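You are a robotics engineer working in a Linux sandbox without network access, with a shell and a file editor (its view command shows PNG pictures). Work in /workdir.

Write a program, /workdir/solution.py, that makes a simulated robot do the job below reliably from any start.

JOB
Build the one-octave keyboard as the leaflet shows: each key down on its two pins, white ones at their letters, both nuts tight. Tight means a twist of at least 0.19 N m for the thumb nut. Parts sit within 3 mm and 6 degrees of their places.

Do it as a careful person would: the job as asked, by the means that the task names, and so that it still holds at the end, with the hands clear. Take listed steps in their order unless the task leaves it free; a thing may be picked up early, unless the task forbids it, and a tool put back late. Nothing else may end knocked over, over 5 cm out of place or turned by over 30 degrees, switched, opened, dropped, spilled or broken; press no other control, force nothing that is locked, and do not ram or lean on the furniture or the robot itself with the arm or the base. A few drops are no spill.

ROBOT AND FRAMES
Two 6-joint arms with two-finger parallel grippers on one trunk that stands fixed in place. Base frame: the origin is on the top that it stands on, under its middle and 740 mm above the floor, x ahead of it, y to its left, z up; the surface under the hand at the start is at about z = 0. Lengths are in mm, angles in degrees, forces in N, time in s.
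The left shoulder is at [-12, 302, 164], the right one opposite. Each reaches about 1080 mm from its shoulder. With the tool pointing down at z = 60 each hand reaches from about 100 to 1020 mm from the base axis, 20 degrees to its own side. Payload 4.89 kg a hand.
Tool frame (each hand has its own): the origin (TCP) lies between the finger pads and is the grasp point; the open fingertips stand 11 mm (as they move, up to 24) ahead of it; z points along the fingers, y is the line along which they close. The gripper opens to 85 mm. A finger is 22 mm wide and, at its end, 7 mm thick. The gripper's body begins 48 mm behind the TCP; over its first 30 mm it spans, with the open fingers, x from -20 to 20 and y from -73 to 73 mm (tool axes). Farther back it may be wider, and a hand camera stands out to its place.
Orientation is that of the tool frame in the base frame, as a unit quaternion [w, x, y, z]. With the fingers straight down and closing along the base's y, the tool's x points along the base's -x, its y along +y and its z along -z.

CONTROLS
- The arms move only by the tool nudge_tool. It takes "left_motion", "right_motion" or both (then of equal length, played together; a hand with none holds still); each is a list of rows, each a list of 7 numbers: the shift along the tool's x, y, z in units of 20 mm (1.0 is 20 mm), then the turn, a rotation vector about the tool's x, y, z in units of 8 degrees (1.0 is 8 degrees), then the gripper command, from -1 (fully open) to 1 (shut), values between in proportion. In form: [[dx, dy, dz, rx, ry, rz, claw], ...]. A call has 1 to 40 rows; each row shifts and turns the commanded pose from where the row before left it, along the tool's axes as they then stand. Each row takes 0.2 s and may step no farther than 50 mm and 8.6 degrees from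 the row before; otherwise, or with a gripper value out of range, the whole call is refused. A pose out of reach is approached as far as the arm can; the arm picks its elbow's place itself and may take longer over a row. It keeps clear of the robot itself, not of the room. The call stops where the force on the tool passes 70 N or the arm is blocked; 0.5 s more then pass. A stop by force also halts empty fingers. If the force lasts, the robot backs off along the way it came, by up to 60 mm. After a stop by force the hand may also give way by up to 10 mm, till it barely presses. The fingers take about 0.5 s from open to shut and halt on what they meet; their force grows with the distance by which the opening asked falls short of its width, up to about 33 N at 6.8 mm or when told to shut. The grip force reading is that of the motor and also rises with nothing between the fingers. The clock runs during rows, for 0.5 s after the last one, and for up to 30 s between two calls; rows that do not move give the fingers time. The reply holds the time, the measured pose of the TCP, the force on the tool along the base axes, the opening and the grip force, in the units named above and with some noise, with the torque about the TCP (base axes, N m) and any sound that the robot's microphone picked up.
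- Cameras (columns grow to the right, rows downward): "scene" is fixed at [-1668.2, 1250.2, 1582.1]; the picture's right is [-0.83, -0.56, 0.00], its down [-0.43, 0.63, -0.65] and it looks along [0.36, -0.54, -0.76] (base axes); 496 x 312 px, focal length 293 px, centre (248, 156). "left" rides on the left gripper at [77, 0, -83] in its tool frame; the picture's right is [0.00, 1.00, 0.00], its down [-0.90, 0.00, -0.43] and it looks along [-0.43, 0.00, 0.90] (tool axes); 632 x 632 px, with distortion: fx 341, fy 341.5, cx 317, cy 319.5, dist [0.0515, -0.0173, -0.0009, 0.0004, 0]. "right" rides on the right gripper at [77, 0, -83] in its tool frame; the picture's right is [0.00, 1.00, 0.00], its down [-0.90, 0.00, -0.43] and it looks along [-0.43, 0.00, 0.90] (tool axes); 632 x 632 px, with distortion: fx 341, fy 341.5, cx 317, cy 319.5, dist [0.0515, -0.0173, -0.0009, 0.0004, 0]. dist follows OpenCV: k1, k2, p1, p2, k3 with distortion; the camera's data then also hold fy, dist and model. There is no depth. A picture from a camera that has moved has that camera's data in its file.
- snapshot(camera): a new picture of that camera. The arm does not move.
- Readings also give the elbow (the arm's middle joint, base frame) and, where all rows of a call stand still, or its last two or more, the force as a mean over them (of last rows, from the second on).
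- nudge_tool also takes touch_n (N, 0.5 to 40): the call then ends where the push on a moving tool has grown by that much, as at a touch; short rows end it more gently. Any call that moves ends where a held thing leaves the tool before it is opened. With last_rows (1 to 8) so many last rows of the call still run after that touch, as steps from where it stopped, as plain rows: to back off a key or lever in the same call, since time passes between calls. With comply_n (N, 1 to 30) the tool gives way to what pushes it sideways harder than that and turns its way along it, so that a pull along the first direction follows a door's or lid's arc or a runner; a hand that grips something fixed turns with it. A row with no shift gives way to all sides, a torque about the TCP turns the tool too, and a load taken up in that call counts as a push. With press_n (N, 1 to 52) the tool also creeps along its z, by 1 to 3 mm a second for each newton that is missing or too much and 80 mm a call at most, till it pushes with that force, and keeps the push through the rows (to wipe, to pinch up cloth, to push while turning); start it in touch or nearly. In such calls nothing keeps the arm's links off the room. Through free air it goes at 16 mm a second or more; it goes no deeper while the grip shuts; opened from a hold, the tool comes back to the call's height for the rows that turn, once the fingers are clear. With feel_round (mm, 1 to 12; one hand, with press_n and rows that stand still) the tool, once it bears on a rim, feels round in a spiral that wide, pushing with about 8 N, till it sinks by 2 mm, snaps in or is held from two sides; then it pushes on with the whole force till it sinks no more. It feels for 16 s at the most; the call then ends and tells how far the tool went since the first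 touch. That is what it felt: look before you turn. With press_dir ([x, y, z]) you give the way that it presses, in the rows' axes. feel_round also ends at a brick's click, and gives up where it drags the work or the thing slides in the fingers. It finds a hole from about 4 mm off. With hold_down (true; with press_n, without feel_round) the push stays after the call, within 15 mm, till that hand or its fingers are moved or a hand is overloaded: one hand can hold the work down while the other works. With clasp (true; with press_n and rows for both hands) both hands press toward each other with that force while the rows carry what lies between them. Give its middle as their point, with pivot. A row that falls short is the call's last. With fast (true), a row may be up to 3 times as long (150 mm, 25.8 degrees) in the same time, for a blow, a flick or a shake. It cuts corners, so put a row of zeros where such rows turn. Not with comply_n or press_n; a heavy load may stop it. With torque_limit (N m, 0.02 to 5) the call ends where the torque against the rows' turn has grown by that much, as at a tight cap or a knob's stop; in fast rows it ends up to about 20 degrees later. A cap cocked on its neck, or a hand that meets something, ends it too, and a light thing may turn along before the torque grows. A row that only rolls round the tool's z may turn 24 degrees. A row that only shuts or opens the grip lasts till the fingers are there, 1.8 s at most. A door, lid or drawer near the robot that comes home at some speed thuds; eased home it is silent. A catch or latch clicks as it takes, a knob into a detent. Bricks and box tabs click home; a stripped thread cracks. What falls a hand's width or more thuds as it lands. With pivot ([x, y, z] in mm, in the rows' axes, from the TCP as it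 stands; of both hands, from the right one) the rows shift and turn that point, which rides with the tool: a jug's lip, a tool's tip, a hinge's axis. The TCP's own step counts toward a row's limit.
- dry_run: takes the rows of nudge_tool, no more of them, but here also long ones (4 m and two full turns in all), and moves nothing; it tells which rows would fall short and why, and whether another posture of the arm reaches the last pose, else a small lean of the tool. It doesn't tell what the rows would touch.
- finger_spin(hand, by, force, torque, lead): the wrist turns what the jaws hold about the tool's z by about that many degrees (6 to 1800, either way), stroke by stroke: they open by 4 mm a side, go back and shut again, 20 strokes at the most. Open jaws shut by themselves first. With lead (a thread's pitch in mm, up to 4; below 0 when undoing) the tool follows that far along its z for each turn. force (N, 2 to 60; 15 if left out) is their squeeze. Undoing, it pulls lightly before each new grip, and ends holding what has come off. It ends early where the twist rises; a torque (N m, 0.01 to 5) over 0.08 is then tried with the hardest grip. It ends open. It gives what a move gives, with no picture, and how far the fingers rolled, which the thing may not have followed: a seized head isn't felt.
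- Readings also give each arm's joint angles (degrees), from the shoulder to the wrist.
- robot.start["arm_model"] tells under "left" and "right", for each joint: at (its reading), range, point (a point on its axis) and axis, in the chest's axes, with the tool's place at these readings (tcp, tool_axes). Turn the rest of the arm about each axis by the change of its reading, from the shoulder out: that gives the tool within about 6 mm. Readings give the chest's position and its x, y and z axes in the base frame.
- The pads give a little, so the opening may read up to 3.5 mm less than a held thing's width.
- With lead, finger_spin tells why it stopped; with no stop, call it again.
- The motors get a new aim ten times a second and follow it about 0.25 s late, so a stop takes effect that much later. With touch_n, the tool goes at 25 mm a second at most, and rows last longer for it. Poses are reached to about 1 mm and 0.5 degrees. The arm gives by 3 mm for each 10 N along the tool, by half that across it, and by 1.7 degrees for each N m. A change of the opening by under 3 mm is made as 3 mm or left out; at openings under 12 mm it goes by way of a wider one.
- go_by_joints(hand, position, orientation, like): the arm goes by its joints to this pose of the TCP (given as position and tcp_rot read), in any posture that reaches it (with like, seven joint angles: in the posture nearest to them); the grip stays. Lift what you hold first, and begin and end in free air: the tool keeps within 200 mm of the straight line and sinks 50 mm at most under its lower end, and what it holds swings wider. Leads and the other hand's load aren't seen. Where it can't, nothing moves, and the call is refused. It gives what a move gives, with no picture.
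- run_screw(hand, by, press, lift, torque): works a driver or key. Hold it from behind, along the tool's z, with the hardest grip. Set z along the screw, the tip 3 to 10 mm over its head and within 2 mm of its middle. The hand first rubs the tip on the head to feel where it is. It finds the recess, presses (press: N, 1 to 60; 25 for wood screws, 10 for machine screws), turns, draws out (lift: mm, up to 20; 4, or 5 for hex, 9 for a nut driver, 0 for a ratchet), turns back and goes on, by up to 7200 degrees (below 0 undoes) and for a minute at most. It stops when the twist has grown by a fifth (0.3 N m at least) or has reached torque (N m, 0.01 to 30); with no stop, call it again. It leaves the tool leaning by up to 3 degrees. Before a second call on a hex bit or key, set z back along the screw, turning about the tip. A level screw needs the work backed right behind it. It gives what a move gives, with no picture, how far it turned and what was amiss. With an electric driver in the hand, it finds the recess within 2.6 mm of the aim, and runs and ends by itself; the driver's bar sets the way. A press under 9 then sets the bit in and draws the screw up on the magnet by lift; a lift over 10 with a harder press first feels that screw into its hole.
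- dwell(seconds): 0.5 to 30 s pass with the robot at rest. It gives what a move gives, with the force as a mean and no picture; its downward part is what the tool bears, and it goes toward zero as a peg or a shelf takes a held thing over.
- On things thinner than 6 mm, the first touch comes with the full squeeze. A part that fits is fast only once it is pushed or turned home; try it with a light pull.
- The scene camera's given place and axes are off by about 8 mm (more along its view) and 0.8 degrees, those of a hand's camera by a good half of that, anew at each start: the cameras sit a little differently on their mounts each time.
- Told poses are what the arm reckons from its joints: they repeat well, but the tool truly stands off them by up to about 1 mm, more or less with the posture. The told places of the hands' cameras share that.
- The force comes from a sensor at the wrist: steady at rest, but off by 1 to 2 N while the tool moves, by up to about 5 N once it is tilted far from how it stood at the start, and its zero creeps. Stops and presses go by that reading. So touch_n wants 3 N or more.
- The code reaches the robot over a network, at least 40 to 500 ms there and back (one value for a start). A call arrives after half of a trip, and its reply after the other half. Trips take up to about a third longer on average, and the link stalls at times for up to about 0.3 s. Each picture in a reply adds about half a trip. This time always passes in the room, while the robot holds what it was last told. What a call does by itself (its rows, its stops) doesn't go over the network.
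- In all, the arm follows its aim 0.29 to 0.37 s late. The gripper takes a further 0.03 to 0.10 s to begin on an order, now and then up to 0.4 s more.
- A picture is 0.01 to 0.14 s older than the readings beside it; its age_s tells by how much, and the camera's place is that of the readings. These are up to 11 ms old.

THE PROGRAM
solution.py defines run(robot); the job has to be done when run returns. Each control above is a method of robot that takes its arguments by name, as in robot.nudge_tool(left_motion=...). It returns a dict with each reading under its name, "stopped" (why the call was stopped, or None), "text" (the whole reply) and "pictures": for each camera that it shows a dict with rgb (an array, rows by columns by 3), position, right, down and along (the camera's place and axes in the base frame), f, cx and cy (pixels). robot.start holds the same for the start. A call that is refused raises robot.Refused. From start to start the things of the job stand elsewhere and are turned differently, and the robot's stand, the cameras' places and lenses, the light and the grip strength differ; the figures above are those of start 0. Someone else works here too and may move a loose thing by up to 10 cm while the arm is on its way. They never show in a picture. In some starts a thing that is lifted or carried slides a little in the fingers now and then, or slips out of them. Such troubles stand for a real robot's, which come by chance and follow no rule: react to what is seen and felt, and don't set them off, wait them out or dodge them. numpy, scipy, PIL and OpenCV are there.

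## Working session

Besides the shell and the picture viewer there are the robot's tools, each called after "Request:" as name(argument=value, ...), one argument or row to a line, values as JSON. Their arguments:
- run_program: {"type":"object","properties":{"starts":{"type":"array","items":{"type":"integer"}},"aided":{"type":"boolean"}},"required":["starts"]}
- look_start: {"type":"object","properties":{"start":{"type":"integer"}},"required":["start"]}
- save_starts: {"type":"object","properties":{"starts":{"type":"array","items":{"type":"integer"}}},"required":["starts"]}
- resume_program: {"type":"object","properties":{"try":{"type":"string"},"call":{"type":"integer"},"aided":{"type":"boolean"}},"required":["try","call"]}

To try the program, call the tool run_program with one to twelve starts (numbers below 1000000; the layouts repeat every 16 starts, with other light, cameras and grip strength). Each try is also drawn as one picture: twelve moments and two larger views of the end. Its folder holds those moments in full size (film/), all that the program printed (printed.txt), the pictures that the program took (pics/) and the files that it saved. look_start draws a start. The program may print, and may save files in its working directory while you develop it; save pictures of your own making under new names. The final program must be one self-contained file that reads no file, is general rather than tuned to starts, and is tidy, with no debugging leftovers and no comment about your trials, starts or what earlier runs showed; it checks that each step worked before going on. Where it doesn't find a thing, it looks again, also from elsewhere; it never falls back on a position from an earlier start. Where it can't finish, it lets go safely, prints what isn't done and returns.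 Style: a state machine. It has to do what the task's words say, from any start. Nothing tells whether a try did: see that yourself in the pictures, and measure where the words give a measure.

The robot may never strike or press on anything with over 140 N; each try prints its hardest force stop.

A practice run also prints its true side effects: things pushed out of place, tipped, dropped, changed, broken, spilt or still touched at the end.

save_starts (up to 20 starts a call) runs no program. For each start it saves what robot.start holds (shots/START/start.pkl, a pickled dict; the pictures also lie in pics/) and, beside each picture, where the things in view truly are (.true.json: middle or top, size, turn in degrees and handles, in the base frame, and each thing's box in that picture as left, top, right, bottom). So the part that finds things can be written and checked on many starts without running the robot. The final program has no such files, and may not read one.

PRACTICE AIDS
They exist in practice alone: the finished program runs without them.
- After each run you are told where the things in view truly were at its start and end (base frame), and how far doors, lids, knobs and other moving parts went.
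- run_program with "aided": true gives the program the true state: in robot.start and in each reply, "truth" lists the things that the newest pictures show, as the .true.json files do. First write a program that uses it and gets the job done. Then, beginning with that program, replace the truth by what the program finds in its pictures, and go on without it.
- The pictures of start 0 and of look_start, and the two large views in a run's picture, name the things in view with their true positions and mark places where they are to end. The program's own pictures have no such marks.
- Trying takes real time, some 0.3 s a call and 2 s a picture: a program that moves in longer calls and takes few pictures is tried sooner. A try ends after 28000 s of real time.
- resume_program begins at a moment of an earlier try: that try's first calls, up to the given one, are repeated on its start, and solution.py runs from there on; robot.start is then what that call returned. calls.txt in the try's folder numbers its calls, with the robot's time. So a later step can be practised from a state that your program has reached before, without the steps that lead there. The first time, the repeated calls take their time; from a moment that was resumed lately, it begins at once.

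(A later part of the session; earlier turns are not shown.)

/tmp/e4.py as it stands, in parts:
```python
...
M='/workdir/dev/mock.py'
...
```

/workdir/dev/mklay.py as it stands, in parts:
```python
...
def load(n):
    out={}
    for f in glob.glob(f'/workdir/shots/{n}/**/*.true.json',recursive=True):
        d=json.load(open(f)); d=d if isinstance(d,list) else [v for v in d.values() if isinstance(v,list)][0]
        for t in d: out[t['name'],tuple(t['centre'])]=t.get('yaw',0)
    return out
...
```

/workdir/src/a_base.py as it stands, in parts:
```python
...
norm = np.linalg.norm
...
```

Request:
run_program(
  starts=[512,513,514,516,517,518,519,521,522,523,524,526],
  aided=false,
)

```text
start 512: the program ran to its end; ended at 1024 s after 575 calls; force stops 0; side effects: none; picture: runs/023_start512/film.png
truly, at the start (base frame, mm): key frame middle [307.0, -79.0, 39.0], turned -89.0 degrees; note c key middle [313.0, -291.0, 9.0], turned -89.0 degrees; sharp key middle [337.0, 87.0, 15.0], turned -90.0 degrees; note d key middle [297.0, -500.0, 9.0], turned -93.0 degrees; sharp key middle [348.0, 116.0, 15.0], turned -90.0 degrees; note e key middle [376.0, -375.0, 9.0], turned -90.0 degrees; note f key middle [308.0, -235.0, 9.0], turned -87.0 degrees; sharp key middle [332.0, 155.0, 15.0], turned -90.0 degrees; note g key middle [272.0, -550.0, 9.0], turned -89.0 degrees; sharp key middle [342.0, 190.0, 15.0], turned -92.0 degrees; note a key middle [296.0, -334.0, 9.0], turned 90.0 degrees; sharp key middle [358.0, 239.0, 15.0], turned -89.0 degrees; note b key middle [383.0, -437.0, 9.0], turned -85.0 degrees; felt rail middle [383.0, 297.0, 7.0], turned -179.0 degrees; stop rail middle [301.0, 371.0, 7.0], turned -174.0 degrees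; thumb nut middle [190.0, 85.0, 7.0], turned 152.0 degrees
truly, at the end (base frame, mm): key frame middle [305.0, -78.0, 39.0], turned -89.0 degrees; note c key middle [314.0, -8.0, 39.0], turned -89.0 degrees; sharp key middle [342.0, -112.0, 45.0], turned -89.0 degrees; note d key middle [314.0, -31.0, 39.0], turned -89.0 degrees; sharp key middle [343.0, -140.0, 45.0], turned -89.0 degrees; note e key middle [314.0, -55.0, 39.0], turned -89.0 degrees; note f key middle [315.0, -79.0, 39.0], turned -89.0 degrees; sharp key middle [342.0, -86.0, 45.0], turned -89.0 degrees; note g key middle [315.0, -102.0, 39.0], turned -89.0 degrees; sharp key middle [341.0, -45.0, 45.0], turned -89.0 degrees; note a key middle [315.0, -126.0, 39.0], turned -89.0 degrees; sharp key middle [341.0, -16.0, 45.0], turned -89.0 degrees; note b key middle [316.0, -149.0, 39.0], turned -89.0 degrees; felt rail middle [425.0, -77.0, 23.0], turned 91.0 degrees; stop rail middle [351.0, -78.0, 60.0], turned -89.0 degrees; thumb nut middle [352.0, -178.0, 73.0], turned -160.0 degrees
The keyboard is built.

start 513: the program ran to its end; ended at 958 s after 502 calls; force stops 0; side effects: none; picture: runs/023_start513/film.png
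truly, at the start (base frame, mm): key frame middle [299.0, -296.0, 39.0], turned -90.0 degrees; note c key middle [335.0, -486.0, 9.0], turned -90.0 degrees; sharp key middle [250.0, -137.0, 15.0], turned 83.0 degrees; note d key middle [195.0, -699.0, 9.0], turned -82.0 degrees; sharp key middle [302.0, -80.0, 15.0], turned -92.0 degrees; note e key middle [335.0, -588.0, 9.0], turned -90.0 degrees; note f key middle [321.0, -445.0, 9.0], turned -90.0 degrees; sharp key middle [364.0, -35.0, 15.0], turned -90.0 degrees; note g key middle [345.0, -765.0, 9.0], turned 91.0 degrees; sharp key middle [184.0, 4.0, 15.0], turned -87.0 degrees; note a key middle [254.0, -544.0, 9.0], turned -88.0 degrees; sharp key middle [418.0, 28.0, 15.0], turned -91.0 degrees; note b key middle [337.0, -633.0, 9.0], turned -89.0 degrees; felt rail middle [266.0, 105.0, 7.0], turned 164.0 degrees; stop rail middle [281.0, 177.0, 7.0], turned -3.0 degrees; keyboard leaflet middle [622.0, -278.0, 133.0], turned -91.0 degrees
truly, at the end (base frame, mm): key frame middle [297.0, -295.0, 39.0], turned -90.0 degrees; note c key middle [307.0, -225.0, 39.0], turned -90.0 degrees; sharp key middle [334.0, -263.0, 45.0], turned -90.0 degrees; note d key middle [307.0, -249.0, 39.0], turned -90.0 degrees; sharp key middle [334.0, -234.0, 45.0], turned -90.0 degrees; note e key middle [307.0, -272.0, 39.0], turned -90.0 degrees; note f key middle [307.0, -296.0, 39.0], turned -90.0 degrees; sharp key middle [334.0, -304.0, 45.0], turned -90.0 degrees; note g key middle [307.0, -320.0, 39.0], turned -90.0 degrees; sharp key middle [334.0, -358.0, 45.0], turned -91.0 degrees; note a key middle [307.0, -342.0, 39.0], turned -90.0 degrees; sharp key middle [334.0, -330.0, 45.0], turned -90.0 degrees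; note b key middle [307.0, -366.0, 39.0], turned -90.0 degrees; felt rail middle [418.0, -296.0, 23.0], turned 90.0 degrees; stop rail middle [342.0, -296.0, 60.0], turned -90.0 degrees; thumb nut middle [342.0, -396.0, 73.0], turned 82.0 degrees
The keyboard is built.

start 514: the program ran to its end; ended at 1124 s after 573 calls; force stops 0; side effects: none; picture: runs/023_start514/film.png
truly, at the start (base frame, mm): key frame middle [288.0, -289.0, 39.0], turned -89.0 degrees; note c key middle [293.0, -485.0, 9.0], turned -91.0 degrees; sharp key middle [294.0, -123.0, 15.0], turned -89.0 degrees; note d key middle [210.0, -718.0, 9.0], turned -96.0 degrees; sharp key middle [284.0, -85.0, 15.0], turned -94.0 degrees; note e key middle [321.0, -585.0, 9.0], turned -90.0 degrees; note f key middle [321.0, -445.0, 9.0], turned -90.0 degrees; sharp key middle [366.0, -44.0, 15.0], turned -92.0 degrees; note g key middle [234.0, -775.0, 9.0], turned -91.0 degrees; sharp key middle [386.0, -5.0, 15.0], turned -91.0 degrees; note a key middle [321.0, -538.0, 9.0], turned -90.0 degrees; sharp key middle [366.0, 42.0, 15.0], turned -93.0 degrees; note b key middle [341.0, -625.0, 9.0], turned -91.0 degrees; felt rail middle [284.0, 92.0, 7.0], turned 179.0 degrees; stop rail middle [285.0, 151.0, 7.0], turned 11.0 degrees; keyboard leaflet middle [632.0, -173.0, 133.0], turned -89.0 degrees
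truly, at the end (base frame, mm): key frame middle [286.0, -287.0, 39.0], turned -88.0 degrees; note c key middle [294.0, -216.0, 39.0], turned -88.0 degrees; sharp key middle [321.0, -225.0, 45.0], turned -87.0 degrees; note d key middle [295.0, -240.0, 39.0], turned -88.0 degrees; sharp key middle [322.0, -253.0, 45.0], turned -88.0 degrees; note e key middle [296.0, -264.0, 39.0], turned -88.0 degrees; note f key middle [296.0, -287.0, 39.0], turned -88.0 degrees; sharp key middle [323.0, -294.0, 45.0], turned -88.0 degrees; note g key middle [297.0, -311.0, 39.0], turned -88.0 degrees; sharp key middle [324.0, -321.0, 45.0], turned -88.0 degrees; note a key middle [298.0, -334.0, 39.0], turned -89.0 degrees; sharp key middle [325.0, -348.0, 45.0], turned -88.0 degrees; note b key middle [298.0, -358.0, 39.0], turned -88.0 degrees; felt rail middle [406.0, -283.0, 23.0], turned 92.0 degrees; stop rail middle [332.0, -286.0, 60.0], turned 92.0 degrees; thumb nut middle [334.0, -386.0, 73.0], turned 104.0 degrees
The step carry did not work: the right arm has no free way
The step carry did not work: the right arm has no free way
The keyboard is built.

start 516: the program ran to its end; ended at 896 s after 513 calls; force stops 0; side effects: none; picture: runs/023_start516/film.png
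truly, at the start (base frame, mm): key frame middle [351.0, -95.0, 39.0], turned -90.0 degrees; note c key middle [322.0, -291.0, 9.0], turned -88.0 degrees; sharp key middle [354.0, 64.0, 15.0], turned -95.0 degrees; note d key middle [304.0, -494.0, 9.0], turned -89.0 degrees; sharp key middle [364.0, 122.0, 15.0], turned -90.0 degrees; note e key middle [345.0, -386.0, 9.0], turned -87.0 degrees; note f key middle [321.0, -245.0, 9.0], turned -90.0 degrees; sharp key middle [348.0, 157.0, 15.0], turned -90.0 degrees; note g key middle [219.0, -570.0, 9.0], turned -99.0 degrees; sharp key middle [384.0, 198.0, 15.0], turned -88.0 degrees; note a key middle [377.0, -337.0, 9.0], turned -90.0 degrees; sharp key middle [305.0, 246.0, 15.0], turned -93.0 degrees; note b key middle [319.0, -447.0, 9.0], turned -93.0 degrees; felt rail middle [351.0, 298.0, 7.0], turned 175.0 degrees; stop rail middle [305.0, 363.0, 7.0], turned 3.0 degrees; thumb nut middle [213.0, 135.0, 7.0], turned 180.0 degrees
truly, at the end (base frame, mm): key frame middle [349.0, -95.0, 39.0], turned -90.0 degrees; note c key middle [359.0, -24.0, 39.0], turned -90.0 degrees; sharp key middle [385.0, -157.0, 45.0], turned -90.0 degrees; note d key middle [359.0, -48.0, 39.0], turned -90.0 degrees; sharp key middle [385.0, -129.0, 45.0], turned -90.0 degrees; note e key middle [359.0, -72.0, 39.0], turned -90.0 degrees; note f key middle [358.0, -95.0, 39.0], turned -90.0 degrees; sharp key middle [385.0, -62.0, 45.0], turned -90.0 degrees; note g key middle [359.0, -118.0, 39.0], turned -90.0 degrees; sharp key middle [386.0, -103.0, 45.0], turned -90.0 degrees; note a key middle [358.0, -142.0, 39.0], turned -90.0 degrees; sharp key middle [385.0, -33.0, 45.0], turned -89.0 degrees; note b key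 middle [358.0, -165.0, 39.0], turned -90.0 degrees; felt rail middle [468.0, -95.0, 23.0], turned 90.0 degrees; stop rail middle [394.0, -94.0, 60.0], turned 90.0 degrees; thumb nut middle [394.0, 5.0, 73.0], turned 6.0 degrees
The step pick did not work: the part is not where it was seen
The keyboard is built.

start 517: the program ran to its end; ended at 1149 s after 521 calls; force stops 0; side effects: none; picture: runs/023_start517/film.png
truly, at the start (base frame, mm): key frame middle [318.0, -183.0, 39.0], turned -89.0 degrees; note c key middle [415.0, -397.0, 9.0], turned -90.0 degrees; sharp key middle [345.0, -29.0, 15.0], turned -87.0 degrees; note d key middle [314.0, -607.0, 9.0], turned -86.0 degrees; sharp key middle [358.0, 18.0, 15.0], turned -94.0 degrees; note e key middle [371.0, -494.0, 9.0], turned 88.0 degrees; note f key middle [344.0, -347.0, 9.0], turned -85.0 degrees; sharp key middle [333.0, 53.0, 15.0], turned -90.0 degrees; note g key middle [359.0, -660.0, 9.0], turned -87.0 degrees; sharp key middle [401.0, 94.0, 15.0], turned -88.0 degrees; note a key middle [386.0, -448.0, 9.0], turned -91.0 degrees; sharp key middle [271.0, 138.0, 15.0], turned -87.0 degrees; note b key middle [321.0, -535.0, 9.0], turned -90.0 degrees; felt rail middle [354.0, 204.0, 7.0], turned -179.0 degrees; stop rail middle [207.0, 254.0, 7.0], turned 178.0 degrees; keyboard leaflet middle [606.0, -150.0, 133.0], turned -89.0 degrees
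truly, at the end (base frame, mm): key frame middle [316.0, -183.0, 39.0], turned -89.0 degrees; note c key middle [325.0, -112.0, 39.0], turned -89.0 degrees; sharp key middle [354.0, -217.0, 45.0], turned -89.0 degrees; note d key middle [326.0, -136.0, 39.0], turned -89.0 degrees; sharp key middle [353.0, -121.0, 45.0], turned -89.0 degrees; note e key middle [326.0, -160.0, 39.0], turned -89.0 degrees; note f key middle [327.0, -183.0, 39.0], turned -90.0 degrees; sharp key middle [353.0, -149.0, 45.0], turned -90.0 degrees; note g key middle [327.0, -206.0, 39.0], turned -89.0 degrees; sharp key middle [354.0, -245.0, 45.0], turned -90.0 degrees; note a key middle [327.0, -230.0, 39.0], turned -90.0 degrees; sharp key middle [353.0, -190.0, 45.0], turned -89.0 degrees; note b key middle [327.0, -253.0, 39.0], turned -89.0 degrees; felt rail middle [437.0, -182.0, 23.0], turned -89.0 degrees; stop rail middle [362.0, -183.0, 60.0], turned 90.0 degrees; thumb nut middle [361.0, -82.0, 73.0], turned -7.0 degrees
The step pick did not work: the part is not where it was seen
The keyboard is built.

start 518: the program ran to its end; ended at 1068 s after 561 calls; force stops 0; side effects: none; picture: runs/023_start518/film.png
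truly, at the start (base frame, mm): key frame middle [349.0, -26.0, 39.0], turned -90.0 degrees; note c key middle [273.0, -240.0, 9.0], turned -89.0 degrees; sharp key middle [381.0, 131.0, 15.0], turned -93.0 degrees; note d key middle [322.0, -450.0, 9.0], turned -87.0 degrees; note e key middle [326.0, -333.0, 9.0], turned -87.0 degrees; note f key middle [259.0, -184.0, 9.0], turned -86.0 degrees; sharp key middle [333.0, 211.0, 15.0], turned -93.0 degrees; note g key middle [399.0, -505.0, 9.0], turned 92.0 degrees; sharp key middle [348.0, 248.0, 15.0], turned -90.0 degrees; note a key middle [321.0, -288.0, 9.0], turned -90.0 degrees; sharp key middle [246.0, 281.0, 15.0], turned 93.0 degrees; note b key middle [379.0, -392.0, 9.0], turned -87.0 degrees; felt rail middle [231.0, 362.0, 7.0], turned -3.0 degrees; stop rail middle [264.0, 410.0, 7.0], turned 179.0 degrees; keyboard leaflet middle [615.0, -54.0, 133.0], turned -89.0 degrees
truly, at the end (base frame, mm): key frame middle [348.0, -25.0, 39.0], turned -90.0 degrees; note c key middle [358.0, 46.0, 39.0], turned -90.0 degrees; sharp key middle [384.0, -33.0, 45.0], turned -89.0 degrees; note d key middle [358.0, 22.0, 39.0], turned -90.0 degrees; sharp key middle [385.0, -88.0, 45.0], turned -90.0 degrees; note e key middle [357.0, -2.0, 39.0], turned -90.0 degrees; note f key middle [358.0, -25.0, 39.0], turned -90.0 degrees; sharp key middle [384.0, 7.0, 45.0], turned -90.0 degrees; note g key middle [358.0, -49.0, 39.0], turned -90.0 degrees; sharp key middle [384.0, 37.0, 45.0], turned -89.0 degrees; note a key middle [357.0, -72.0, 39.0], turned -90.0 degrees; sharp key middle [385.0, -60.0, 45.0], turned -90.0 degrees; note b key middle [357.0, -96.0, 39.0], turned -90.0 degrees; felt rail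 middle [468.0, -25.0, 23.0], turned -90.0 degrees; stop rail middle [393.0, -26.0, 60.0], turned -90.0 degrees; thumb nut middle [393.0, 75.0, 73.0], turned 107.0 degrees
The step carry did not work: the part has slid in the fingers
The step carry did not work: the left arm was stopped or has lost its load
The step pick did not work: the right arm was stopped or has lost its load
The keyboard is built.

start 519: the program ran to its end; ended at 1218 s after 761 calls; force stops 0; side effects: none; picture: runs/023_start519/film.png
truly, at the start (base frame, mm): key frame middle [348.0, -384.0, 39.0], turned -83.0 degrees; note c key middle [280.0, -586.0, 9.0], turned -91.0 degrees; sharp key middle [348.0, -225.0, 15.0], turned -90.0 degrees; note d key middle [316.0, -792.0, 9.0], turned -89.0 degrees; sharp key middle [347.0, -191.0, 15.0], turned 91.0 degrees; note e key middle [321.0, -686.0, 9.0], turned -92.0 degrees; note f key middle [321.0, -545.0, 9.0], turned -90.0 degrees; sharp key middle [373.0, -146.0, 15.0], turned -86.0 degrees; note g key middle [454.0, -870.0, 9.0], turned -79.0 degrees; sharp key middle [442.0, -101.0, 15.0], turned -85.0 degrees; note a key middle [331.0, -636.0, 9.0], turned -92.0 degrees; sharp key middle [354.0, -54.0, 15.0], turned -94.0 degrees; note b key middle [207.0, -737.0, 9.0], turned -89.0 degrees; felt rail middle [369.0, 2.0, 7.0], turned 177.0 degrees; stop rail middle [161.0, 56.0, 7.0], turned 3.0 degrees; blue patch lead middle [343.0, 138.0, 3.0]
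truly, at the end (base frame, mm): key frame middle [347.0, -383.0, 39.0], turned -83.0 degrees; note c key middle [348.0, -312.0, 39.0], turned -83.0 degrees; sharp key middle [387.0, -413.0, 45.0], turned -82.0 degrees; note d key middle [351.0, -335.0, 39.0], turned -82.0 degrees; sharp key middle [379.0, -346.0, 45.0], turned -83.0 degrees; note e key middle [354.0, -359.0, 39.0], turned -83.0 degrees; note f key middle [357.0, -383.0, 39.0], turned -83.0 degrees; sharp key middle [375.0, -318.0, 45.0], turned -82.0 degrees; note g key middle [360.0, -406.0, 39.0], turned -83.0 degrees; sharp key middle [391.0, -441.0, 45.0], turned -83.0 degrees; note a key middle [362.0, -429.0, 39.0], turned -83.0 degrees; sharp key middle [384.0, -387.0, 45.0], turned -82.0 degrees; note b key middle [365.0, -453.0, 39.0], turned -83.0 degrees; felt rail middle [466.0, -368.0, 23.0], turned 97.0 degrees; stop rail middle [392.0, -377.0, 60.0], turned -83.0 degrees; thumb nut middle [404.0, -477.0, 73.0], turned 51.0 degrees
The step carry did not work: the part has slid in the fingers
The step pick did not work: the right arm was stopped or has lost its load
The step pick did not work: the part is not where it was seen
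The step carry did not work: the right arm was stopped or has lost its load
The step put_down did not work: the right arm was stopped or has lost its load
The step carry did not work: the right arm was stopped or has lost its load
The keyboard is built.

start 521: the program ran to its end; ended at 1229 s after 600 calls; force stops 0; side effects: none; picture: runs/023_start521/film.png
truly, at the start (base frame, mm): key frame middle [332.0, -474.0, 39.0], turned -87.0 degrees; note c key middle [287.0, -678.0, 9.0], turned -92.0 degrees; sharp key middle [348.0, -325.0, 15.0], turned -90.0 degrees; note d key middle [335.0, -887.0, 9.0], turned -90.0 degrees; sharp key middle [298.0, -286.0, 15.0], turned -84.0 degrees; note e key middle [196.0, -785.0, 9.0], turned -85.0 degrees; note f key middle [237.0, -633.0, 9.0], turned -88.0 degrees; sharp key middle [334.0, -235.0, 15.0], turned -91.0 degrees; note g key middle [375.0, -957.0, 9.0], turned 99.0 degrees; sharp key middle [257.0, -198.0, 15.0], turned -92.0 degrees; note a key middle [347.0, -727.0, 9.0], turned -92.0 degrees; sharp key middle [342.0, -160.0, 15.0], turned 85.0 degrees; note b key middle [206.0, -843.0, 9.0], turned -87.0 degrees; felt rail middle [333.0, -114.0, 7.0], turned 176.0 degrees; stop rail middle [376.0, -34.0, 7.0], turned -179.0 degrees; blue patch lead middle [343.0, 38.0, 3.0]
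truly, at the end (base frame, mm): key frame middle [330.0, -472.0, 39.0], turned -87.0 degrees; note c key middle [336.0, -401.0, 39.0], turned -87.0 degrees; sharp key middle [367.0, -478.0, 45.0], turned -86.0 degrees; note d key middle [337.0, -425.0, 39.0], turned -87.0 degrees; sharp key middle [363.0, -408.0, 45.0], turned -86.0 degrees; note e key middle [338.0, -448.0, 39.0], turned -87.0 degrees; note f key middle [340.0, -472.0, 39.0], turned -87.0 degrees; sharp key middle [365.0, -438.0, 45.0], turned -87.0 degrees; note g key middle [341.0, -495.0, 39.0], turned -87.0 degrees; sharp key middle [370.0, -532.0, 45.0], turned -87.0 degrees; note a key middle [342.0, -519.0, 39.0], turned -87.0 degrees; sharp key middle [368.0, -505.0, 45.0], turned -86.0 degrees; note b key middle [344.0, -542.0, 39.0], turned -87.0 degrees; felt rail middle [450.0, -466.0, 23.0], turned 93.0 degrees; stop rail middle [374.0, -470.0, 60.0], turned 94.0 degrees; thumb nut middle [381.0, -569.0, 73.0], turned 60.0 degrees
The keyboard is built.

start 522: the program ran to its end; ended at 1315 s after 535 calls; force stops 0; side effects: none; picture: runs/023_start522/film.png
truly, at the start (base frame, mm): key frame middle [340.0, -196.0, 39.0], turned -91.0 degrees; note c key middle [321.0, -395.0, 9.0], turned -90.0 degrees; sharp key middle [354.0, -34.0, 15.0], turned -81.0 degrees; note d key middle [253.0, -586.0, 9.0], turned -91.0 degrees; sharp key middle [332.0, 25.0, 15.0], turned -90.0 degrees; note e key middle [298.0, -485.0, 9.0], turned -90.0 degrees; note f key middle [321.0, -345.0, 9.0], turned -90.0 degrees; sharp key middle [372.0, 60.0, 15.0], turned -92.0 degrees; note g key middle [328.0, -646.0, 9.0], turned -84.0 degrees; sharp key middle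 [373.0, 100.0, 15.0], turned -91.0 degrees; note a key middle [321.0, -438.0, 9.0], turned -90.0 degrees; sharp key middle [447.0, 158.0, 15.0], turned -91.0 degrees; note b key middle [360.0, -538.0, 9.0], turned -94.0 degrees; felt rail middle [224.0, 203.0, 7.0], turned -177.0 degrees; stop rail middle [487.0, 240.0, 7.0], turned -7.0 degrees; keyboard leaflet middle [626.0, -161.0, 133.0], turned -88.0 degrees
truly, at the end (base frame, mm): key frame middle [337.0, -195.0, 39.0], turned -90.0 degrees; note c key middle [347.0, -125.0, 39.0], turned -90.0 degrees; sharp key middle [374.0, -134.0, 45.0], turned -90.0 degrees; note d key middle [347.0, -148.0, 39.0], turned -90.0 degrees; sharp key middle [374.0, -163.0, 45.0], turned -90.0 degrees; note e key middle [347.0, -172.0, 39.0], turned -90.0 degrees; note f key middle [347.0, -196.0, 39.0], turned -90.0 degrees; sharp key middle [374.0, -203.0, 45.0], turned -90.0 degrees; note g key middle [347.0, -218.0, 39.0], turned -90.0 degrees; sharp key middle [374.0, -230.0, 45.0], turned -90.0 degrees; note a key middle [347.0, -242.0, 39.0], turned -90.0 degrees; sharp key middle [373.0, -258.0, 45.0], turned -90.0 degrees; note b key middle [347.0, -266.0, 39.0], turned -90.0 degrees; felt rail middle [458.0, -195.0, 23.0], turned -90.0 degrees; stop rail middle [382.0, -195.0, 60.0], turned -90.0 degrees; thumb nut middle [383.0, -95.0, 73.0], turned 171.0 degrees
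The keyboard is built.

start 523: the program ran to its end; ended at 1405 s after 559 calls; force stops 0; side effects: none; picture: runs/023_start523/film.png
truly, at the start (base frame, mm): key frame middle [334.0, -79.0, 39.0], turned -91.0 degrees; note c key middle [325.0, -297.0, 9.0], turned -90.0 degrees; sharp key middle [364.0, 70.0, 15.0], turned -89.0 degrees; note d key middle [302.0, -487.0, 9.0], turned -92.0 degrees; sharp key middle [368.0, 122.0, 15.0], turned -87.0 degrees; note e key middle [333.0, -392.0, 9.0], turned -89.0 degrees; note f key middle [336.0, -248.0, 9.0], turned -95.0 degrees; sharp key middle [342.0, 170.0, 15.0], turned -90.0 degrees; note g key middle [347.0, -567.0, 9.0], turned -98.0 degrees; sharp key middle [287.0, 202.0, 15.0], turned -91.0 degrees; note a key middle [321.0, -338.0, 9.0], turned -90.0 degrees; sharp key middle [392.0, 262.0, 15.0], turned -88.0 degrees; note b key middle [308.0, -435.0, 9.0], turned -91.0 degrees; stop rail middle [338.0, 324.0, 7.0], turned 167.0 degrees; keyboard leaflet middle [613.0, -97.0, 133.0], turned -89.0 degrees
truly, at the end (base frame, mm): key frame middle [333.0, -78.0, 39.0], turned -91.0 degrees; note c key middle [344.0, -8.0, 39.0], turned -91.0 degrees; sharp key middle [367.0, -142.0, 45.0], turned -91.0 degrees; note d key middle [344.0, -32.0, 39.0], turned -91.0 degrees; sharp key middle [369.0, -87.0, 45.0], turned -91.0 degrees; note e key middle [343.0, -56.0, 39.0], turned -91.0 degrees; note f key middle [343.0, -79.0, 39.0], turned -91.0 degrees; sharp key middle [370.0, -46.0, 45.0], turned -91.0 degrees; note g key middle [342.0, -102.0, 39.0], turned -91.0 degrees; sharp key middle [370.0, -17.0, 45.0], turned -90.0 degrees; note a key middle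 [342.0, -126.0, 39.0], turned -91.0 degrees; sharp key middle [368.0, -114.0, 45.0], turned -90.0 degrees; note b key middle [341.0, -150.0, 39.0], turned -91.0 degrees; felt rail middle [453.0, -81.0, 23.0], turned -91.0 degrees; stop rail middle [378.0, -79.0, 60.0], turned 89.0 degrees; thumb nut middle [379.0, 21.0, 73.0], turned 112.0 degrees
The step carry did not work: the part has slid in the fingers
The keyboard is built.

start 524: the program ran to its end; ended at 926 s after 514 calls; force stops 0; side effects: none; picture: runs/023_start524/film.png
truly, at the start (base frame, mm): key frame middle [348.0, -278.0, 39.0], turned -91.0 degrees; note c key middle [321.0, -495.0, 9.0], turned -90.0 degrees; sharp key middle [359.0, -119.0, 15.0], turned -91.0 degrees; note d key middle [291.0, -730.0, 9.0], turned -90.0 degrees; sharp key middle [348.0, -82.0, 15.0], turned -88.0 degrees; note e key middle [336.0, -584.0, 9.0], turned -89.0 degrees; note f key middle [315.0, -443.0, 9.0], turned -88.0 degrees; sharp key middle [358.0, -41.0, 15.0], turned -92.0 degrees; note g key middle [414.0, -785.0, 9.0], turned -94.0 degrees; sharp key middle [423.0, 0.0, 15.0], turned -92.0 degrees; note a key middle [306.0, -539.0, 9.0], turned -92.0 degrees; sharp key middle [467.0, 58.0, 15.0], turned -90.0 degrees; note b key middle [399.0, -642.0, 9.0], turned -85.0 degrees; stop rail middle [484.0, 144.0, 7.0], turned -20.0 degrees; keyboard leaflet middle [622.0, -244.0, 133.0], turned -92.0 degrees; blue patch lead middle [343.0, 238.0, 3.0]
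truly, at the end (base frame, mm): key frame middle [346.0, -277.0, 39.0], turned -91.0 degrees; note c key middle [356.0, -207.0, 39.0], turned -90.0 degrees; sharp key middle [382.0, -215.0, 45.0], turned -90.0 degrees; note d key middle [356.0, -230.0, 39.0], turned -91.0 degrees; sharp key middle [382.0, -244.0, 45.0], turned -90.0 degrees; note e key middle [356.0, -254.0, 39.0], turned -91.0 degrees; note f key middle [356.0, -277.0, 39.0], turned -91.0 degrees; sharp key middle [382.0, -285.0, 45.0], turned -90.0 degrees; note g key middle [355.0, -301.0, 39.0], turned -90.0 degrees; sharp key middle [382.0, -312.0, 45.0], turned -90.0 degrees; note a key middle [355.0, -324.0, 39.0], turned -91.0 degrees; sharp key middle [382.0, -340.0, 45.0], turned -91.0 degrees; note b key middle [355.0, -348.0, 39.0], turned -91.0 degrees; felt rail middle [466.0, -277.0, 23.0], turned -90.0 degrees; stop rail middle [391.0, -276.0, 60.0], turned -91.0 degrees; thumb nut middle [390.0, -377.0, 73.0], turned -114.0 degrees
The keyboard is built.

start 526: the program ran to its end; ended at 1317 s after 617 calls; force stops 0; side effects: none; picture: runs/023_start526/film.png
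truly, at the start (base frame, mm): key frame middle [336.0, -49.0, 39.0], turned -91.0 degrees; note c key middle [304.0, -245.0, 9.0], turned -88.0 degrees; sharp key middle [341.0, 119.0, 15.0], turned -87.0 degrees; note d key middle [321.0, -440.0, 9.0], turned -90.0 degrees; sharp key middle [361.0, 159.0, 15.0], turned -86.0 degrees; note e key middle [383.0, -338.0, 9.0], turned -92.0 degrees; note f key middle [321.0, -195.0, 9.0], turned -90.0 degrees; sharp key middle [313.0, 200.0, 15.0], turned -87.0 degrees; note g key middle [275.0, -517.0, 9.0], turned -81.0 degrees; sharp key middle [309.0, 262.0, 15.0], turned -90.0 degrees; note a key middle [321.0, -288.0, 9.0], turned -90.0 degrees; sharp key middle [438.0, 293.0, 15.0], turned -89.0 degrees; note b key middle [334.0, -396.0, 9.0], turned -92.0 degrees; felt rail middle [233.0, 359.0, 7.0], turned 180.0 degrees; stop rail middle [300.0, 412.0, 7.0], turned -5.0 degrees; keyboard leaflet middle [623.0, 0.0, 133.0], turned -89.0 degrees
truly, at the end (base frame, mm): key frame middle [334.0, -49.0, 39.0], turned -91.0 degrees; note c key middle [345.0, 21.0, 39.0], turned -91.0 degrees; sharp key middle [371.0, -58.0, 45.0], turned -91.0 degrees; note d key middle [345.0, -3.0, 39.0], turned -91.0 degrees; sharp key middle [372.0, -17.0, 45.0], turned -91.0 degrees; note e key middle [345.0, -26.0, 39.0], turned -91.0 degrees; note f key middle [344.0, -50.0, 39.0], turned -91.0 degrees; sharp key middle [372.0, 12.0, 45.0], turned -90.0 degrees; note g key middle [344.0, -73.0, 39.0], turned -91.0 degrees; sharp key middle [370.0, -113.0, 45.0], turned -91.0 degrees; note a key middle [343.0, -97.0, 39.0], turned -91.0 degrees; sharp key middle [370.0, -85.0, 45.0], turned -91.0 degrees; note b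 key middle [343.0, -120.0, 39.0], turned -91.0 degrees; felt rail middle [455.0, -52.0, 23.0], turned -91.0 degrees; stop rail middle [380.0, -51.0, 60.0], turned -91.0 degrees; thumb nut middle [378.0, -150.0, 73.0], turned -97.0 degrees
The step pick did not work: the part is not where it was seen
The step pick did not work: the right arm was stopped or has lost its load
The step carry did not work: the left arm was stopped or has lost its load
The keyboard is built.
```

```bash
cd /workdir; ls runs/023_start514 runs/023_start514/film; cat runs/023_start514/printed.txt; tail -5 runs/023_start514/calls.txt; ls runs/023_start514/pics | tail -8
```

```text
runs/023_start514:
calls.txt
film
film.png
pics
printed.txt
solution.py

runs/023_start514/film:
00_0s.png
01_37s.png
02_78s.png
03_103s.png
04_148s.png
05_210s.png
06_296s.png
07_411s.png
08_600s.png
09_751s.png
10_926s.png
11_1124s.png
The step carry did not work: the right arm has no free way
The step carry did not work: the right arm has no free way
The keyboard is built.
569 1119.2 s dry_run
570 1121.0 s nudge_tool
571 1121.1 s snapshot
572 1121.8 s dry_run
573 1124.5 s nudge_tool
601_right.json
601_right.png
604_right.json
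604_right.png
622_right.json
622_right.png
625_right.json
625_right.png
```

View /workdir/runs/023_start519/film.png

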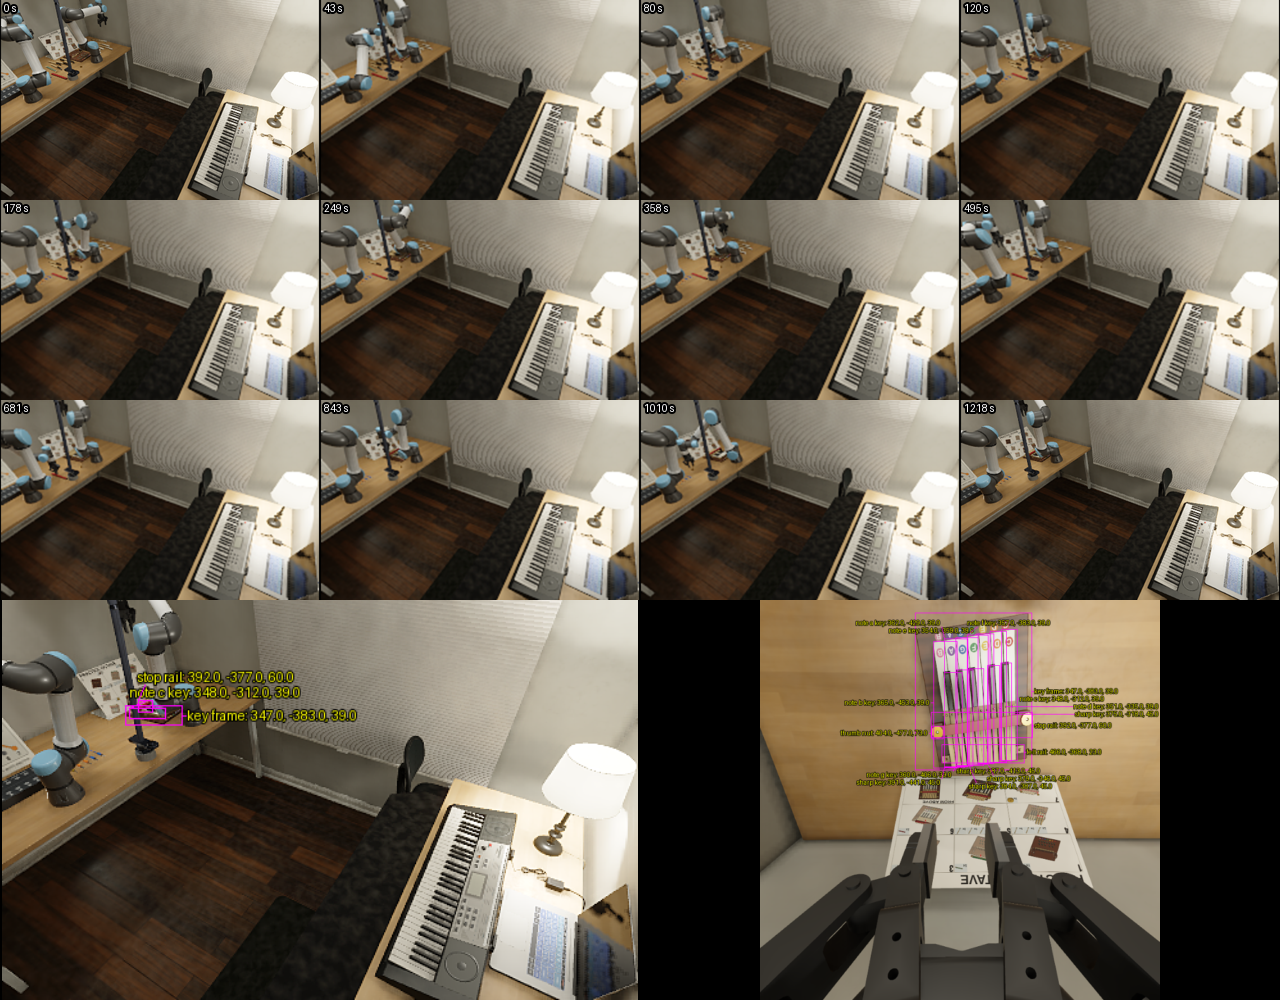

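```bash
cd /workdir; cat > dev/last.py <<'E'
import sys,glob,os,cv2,numpy as np
ims=[]
for d in sorted(glob.glob(f'/workdir/runs/{sys.argv[1]}_*')):
    f=sorted(glob.glob(d+'/pics/*.png'),key=lambda f:int(os.path.basename(f).split('_')[0]))[-1]
    im=cv2.imread(f)[0:420,60:572]; im=cv2.resize(im,None,fx=.9,fy=.9,interpolation=cv2.INTER_AREA)
    cv2.putText(im,d[-3:],(5,22),0,.8,(0,0,255),2); ims.append(im)
while len(ims)%4: ims.append(ims[0]*0)
cv2.imwrite('/workdir/v/s1.png',np.vstack([np.hstack(ims[i:i+4]) for i in range(0,len(ims),4)]))
E
python3 dev/last.py 023
cat > /tmp/chk.py <<'E'
import numpy as np
# frame x,y,yaw ; C..B ; sharps ; felt ; stop ; nut   (copied from the run's report)
R={512:((305,-78,-89),[(314,-8),(314,-31),(314,-55),(315,-79),(315,-102),(315,-126),(316,-149)],[(342,-112),(343,-140),(342,-86),(341,-45),(341,-16)],(425,-77),(351,-78),(352,-178)),
513:((297,-295,-90),[(307,-225),(307,-249),(307,-272),(307,-296),(307,-320),(307,-342),(307,-366)],[(334,-263),(334,-234),(334,-304),(334,-358),(334,-330)],(418,-296),(342,-296),(342,-396)),
514:((286,-287,-88),[(294,-216),(295,-240),(296,-264),(296,-287),(297,-311),(298,-334),(298,-358)],[(321,-225),(322,-253),(323,-294),(324,-321),(325,-348)],(406,-283),(332,-286),(334,-386)),
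516:((349,-95,-90),[(359,-24),(359,-48),(359,-72),(358,-95),(359,-118),(358,-142),(358,-165)],[(385,-157),(385,-129),(385,-62),(386,-103),(385,-33)],(468,-95),(394,-94),(394,5)),
517:((316,-183,-89),[(325,-112),(326,-136),(326,-160),(327,-183),(327,-206),(327,-230),(327,-253)],[(354,-217),(353,-121),(353,-149),(354,-245),(353,-190)],(437,-182),(362,-183),(361,-82)),
518:((348,-25,-90),[(358,46),(358,22),(357,-2),(358,-25),(358,-49),(357,-72),(357,-96)],[(384,-33),(385,-88),(384,7),(384,37),(385,-60)],(468,-25),(393,-26),(393,75)),
519:((347,-383,-83),[(348,-312),(351,-335),(354,-359),(357,-383),(360,-406),(362,-429),(365,-453)],[(387,-413),(379,-346),(375,-318),(391,-441),(384,-387)],(466,-368),(392,-377),(404,-477)),
521:((330,-472,-87),[(336,-401),(337,-425),(338,-448),(340,-472),(341,-495),(342,-519),(344,-542)],[(367,-478),(363,-408),(365,-438),(370,-532),(368,-505)],(450,-466),(374,-470),(381,-569)),
522:((337,-195,-90),[(347,-125),(347,-148),(347,-172),(347,-196),(347,-218),(347,-242),(347,-266)],[(374,-134),(374,-163),(374,-203),(374,-230),(373,-258)],(458,-195),(382,-195),(383,-95)),
523:((333,-78,-91),[(344,-8),(344,-32),(343,-56),(343,-79),(342,-102),(342,-126),(341,-150)],[(367,-142),(369,-87),(370,-46),(370,-17),(368,-114)],(453,-81),(378,-79),(379,21)),
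524:((346,-277,-91),[(356,-207),(356,-230),(356,-254),(356,-277),(355,-301),(355,-324),(355,-348)],[(382,-215),(382,-244),(382,-285),(382,-312),(382,-340)],(466,-277),(391,-276),(390,-377)),
526:((334,-49,-91),[(345,21),(345,-3),(345,-26),(344,-50),(344,-73),(343,-97),(343,-120)],[(371,-58),(371,-17),(372,12),(370,-113),(370,-85)],(455,-52),(380,-51),(378,-150))}
for k,(f,w,s,fe,st,n) in R.items():
    a=np.radians(f[2]+90); M=np.array([[np.cos(a),np.sin(a)],[-np.sin(a),np.cos(a)]]); L=lambda p:(np.array(p,float)-f[:2])@M.T+(-15.15,0)
    s=L(s); s=s[np.argsort(-s[:,1])]; n=L(n)
    e=[L(w)-[(-6,(3-i)*23.5) for i in range(7)],s-[(21.5,y) for y in (61.1,32.9,-8.39,-35.25,-62.11)],[L(fe)-(105,0),L(st)-(30,0),abs(n)-(30,100)]]
    print(k,[round(float(np.linalg.norm(x,axis=1).max()),1) for x in e])
E
python3 /tmp/chk.py
```

```text
512 [1.4, 0.7, 1.2]
513 [1.7, 1.0, 1.3]
514 [1.9, 0.6, 1.0]
516 [1.0, 1.4, 1.2]
517 [1.9, 1.4, 1.6]
518 [1.0, 1.1, 1.0]
519 [1.4, 0.9, 0.5]
521 [1.2, 1.1, 1.1]
522 [1.3, 1.1, 0.9]
523 [1.4, 2.0, 0.9]
524 [1.1, 2.3, 2.1]
526 [1.5, 1.3, 1.5]
```

View /workdir/v/s1.png

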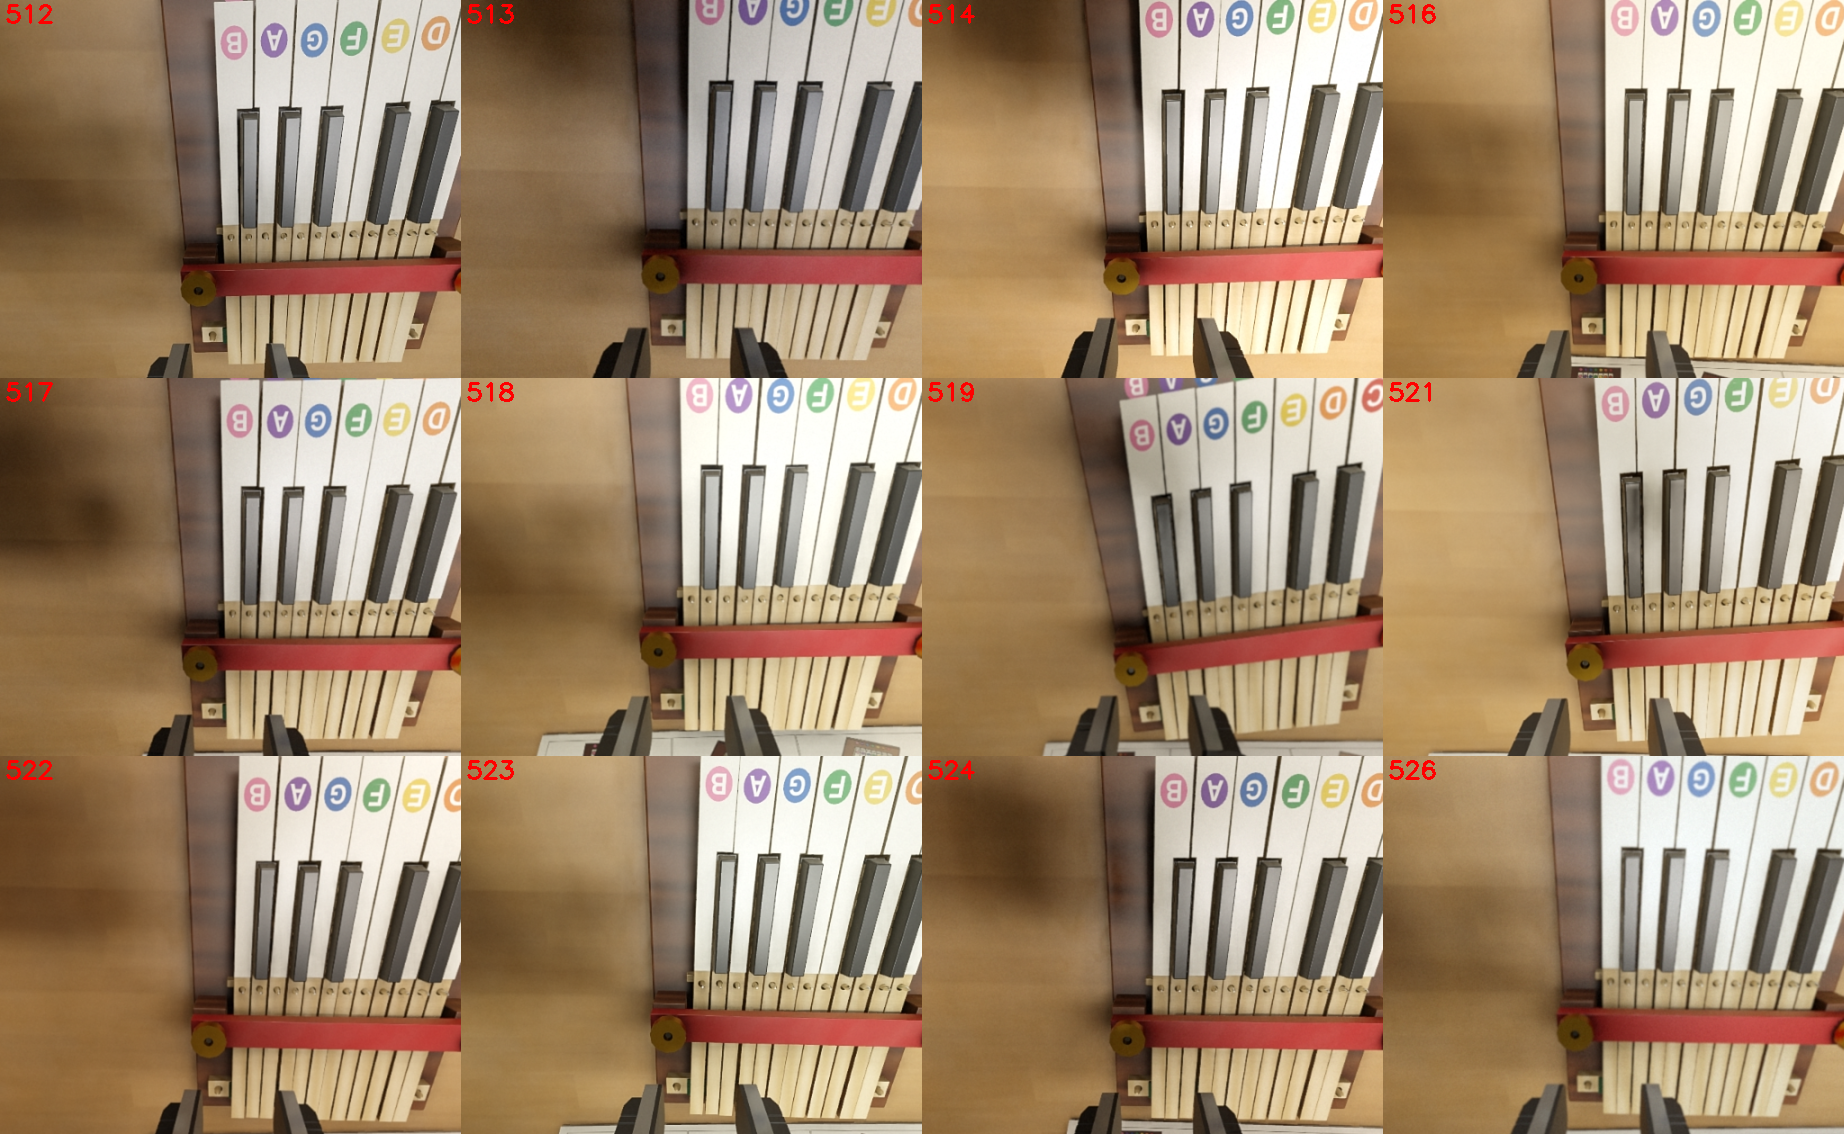

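```bash
cd /workdir; cp solution.py solution_023.bak; mv solution_023.bak dev/; python3 - <<'E'
import glob,json,os
d='/workdir/runs/023_start514'
calls=[l.split() for l in open(d+'/calls.txt')]
pics=sorted((f for f in glob.glob(d+'/pics/*.json') if not os.path.basename(f).startswith('000')),key=lambda f:int(os.path.basename(f).split('_')[0]))
k=0; s=''
for c in calls:
    if c[3]=='snapshot':
        j=json.load(open(pics[k])); k+=1
        if int(c[0])>250: print(s,'|',c[0],c[1],os.path.basename(pics[k-1]),[round(x) for x in j['position']])
        s=''
    else: s+={'dry_run':'d','nudge_tool':'n','finger_spin':'S'}[c[3]]
E
python3 - <<'E'
import pickle,glob,collections,re
C=collections.Counter()
for d in glob.glob('/workdir/runs/02[012]_*'):
    try: s,calls=pickle.load(open(d+'/calls.pkl','rb'))
    except: continue
    for n,k,r in calls:
        if n=='finger_spin': C[str(r.get('stopped'))+' | '+str(r.get('sound',r.get('sounds')))]+=1; last=r
        if 'crack' in r.get('text',''): print('CRACK',d)
print(C); print(last['text'][-700:])
E
```

```text
dn | 251 280.5 284_right.json [280, -242, 226]
nnnnn | 257 287.4 290_right.json [281, -241, 152]
nndddn | 264 292.1 297_right.json [240, -206, 283]
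dn | 267 294.3 300_right.json [240, -366, 282]
dddn | 272 299.1 306_right.json [311, -589, 151]
nnn | 276 304.3 310_right.json [311, -588, 219]
dn | 279 310.2 313_right.json [280, -270, 225]
nnn | 283 315.2 318_right.json [283, -270, 152]
nndddn | 290 320.2 325_right.json [240, -207, 282]
dn | 293 322.2 328_right.json [240, -366, 283]
dddn | 298 326.7 333_right.json [310, -439, 150]
nnn | 302 331.8 338_right.json [309, -439, 219]
dn | 305 335.4 341_right.json [283, -283, 224]
nnnn | 310 341.1 346_right.json [283, -283, 153]
nndddn | 317 346.3 353_right.json [239, -208, 282]
dn | 320 348.3 357_right.json [240, -366, 283]
dddn | 325 355.8 362_right.json [184, -746, 148]
nnn | 329 361.9 366_right.json [183, -752, 220]
dn | 332 369.9 370_right.json [243, -310, 223]
nnn | 336 374.6 374_right.json [242, -311, 152]
nndddn | 343 379.8 381_right.json [241, -207, 283]
dn | 346 381.8 384_right.json [240, -367, 283]
dddn | 351 387.5 389_right.json [311, -540, 151]
nnn | 355 392.7 394_right.json [309, -539, 220]
dn | 358 396.2 397_right.json [284, -336, 225]
nnnn | 363 402.1 402_right.json [283, -336, 152]
nndddn | 370 407.3 409_right.json [239, -207, 282]
dn | 373 409.4 412_right.json [240, -367, 283]
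ddddddn | 381 418.5 421_right.json [362, -629, 163]
nnn | 385 423.8 425_right.json [354, -629, 233]
ddnnnnddddddn | 399 439.6 440_right.json [361, -629, 164]
nnn | 403 444.7 444_right.json [353, -628, 234]
ddnnnnddddddn | 417 460.3 459_right.json [361, -629, 163]
nnn | 421 465.4 463_right.json [354, -630, 232]
dn | 424 469.8 466_right.json [306, -363, 240]
nnn | 428 474.6 470_right.json [306, -363, 168]
nndddn | 435 479.9 477_right.json [238, -207, 282]
dn | 438 481.9 481_right.json [239, -366, 283]
dddn | 443 487.6 486_right.json [195, 134, 146]
nnn | 447 492.8 490_right.json [195, 135, 215]
dn | 450 498.8 493_right.json [335, -374, 215]
nnnn | 455 504.8 498_right.json [335, -377, 163]
nndddn | 462 511.7 506_right.json [240, -207, 283]
dn | 465 513.7 509_right.json [239, -367, 283]
ddn | 469 517.0 513_right.json [123, -149, 403]
dddn | 474 524.1 518_right.json [98, -154, 146]
nnn | 478 529.2 522_right.json [98, -153, 214]
dn | 481 533.5 525_right.json [254, -188, 215]
nnnnSnSnSnSnSnndddn | 501 818.0 551_right.json [240, -206, 284]
dn | 504 820.0 554_right.json [240, -366, 283]
dddn | 509 822.5 559_right.json [251, -254, 283]
dn | 512 824.5 562_right.json [251, -114, 283]
dnnSndddn | 522 885.5 573_right.json [239, -204, 282]
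dn | 525 887.5 576_right.json [239, -364, 282]
dddn | 530 900.4 581_right.json [118, -118, 106]
nnn | 534 905.5 585_right.json [113, -133, 179]
ddnnnndddn | 545 921.9 596_right.json [210, 0, 146]
nnn | 549 927.5 601_right.json [210, -1, 215]
dn | 552 932.3 604_right.json [257, -385, 214]
nnnnnSnSnSndddn | 568 1119.1 622_right.json [238, -202, 283]
dn | 571 1121.1 625_right.json [239, -363, 283]
Counter({'None | None': 115, 'the twist at the wrist rose to the torque asked for | None': 43, 'it turns too hard, or the strokes slip, at about 0.23 N m | None': 2, 'the grip shut on nothing | None': 2, 'it turns too hard, or the strokes slip, at about 0.26 N m | None': 1})
e: [-0.11, -0.24, -0.01]
left_gripper_width: 30.8
left_gripper_force: 0.0
left_joint angles: [-23.5, -17.2, 0.0, 81.2, 64.2, 89.8, -23.3]
left_elbow: [-51.9, 364.0, 569.9]
right_position: [381.4, 51.5, 93.6]
right_tcp_rot: [0.0, -0.308, 0.951, -0.004]
right_force: [-0.1, 0.0, 1.2]
right_mean force: [-0.18, 0.08, 1.24]
right_ft_torque: [-0.02, -0.03, -0.01]
right_gripper_width: 38.5
right_gripper_force: 0.1
right_joint angles: [42.3, 19.0, 0.0, 106.9, 125.8, 90.5, 6.5]
right_elbow: [157.9, -322.0, 566.1]
chest position: [0.1, 0.2, 164.0]
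chest axes: [[1.0, 0.0, 0.0], [0.0, 1.0, 0.0], [0.0, 0.0, 1.0]]
fingers rolled: 255.0
strokes: 4
stopped: the twist at the wrist rose to the torque asked for
```

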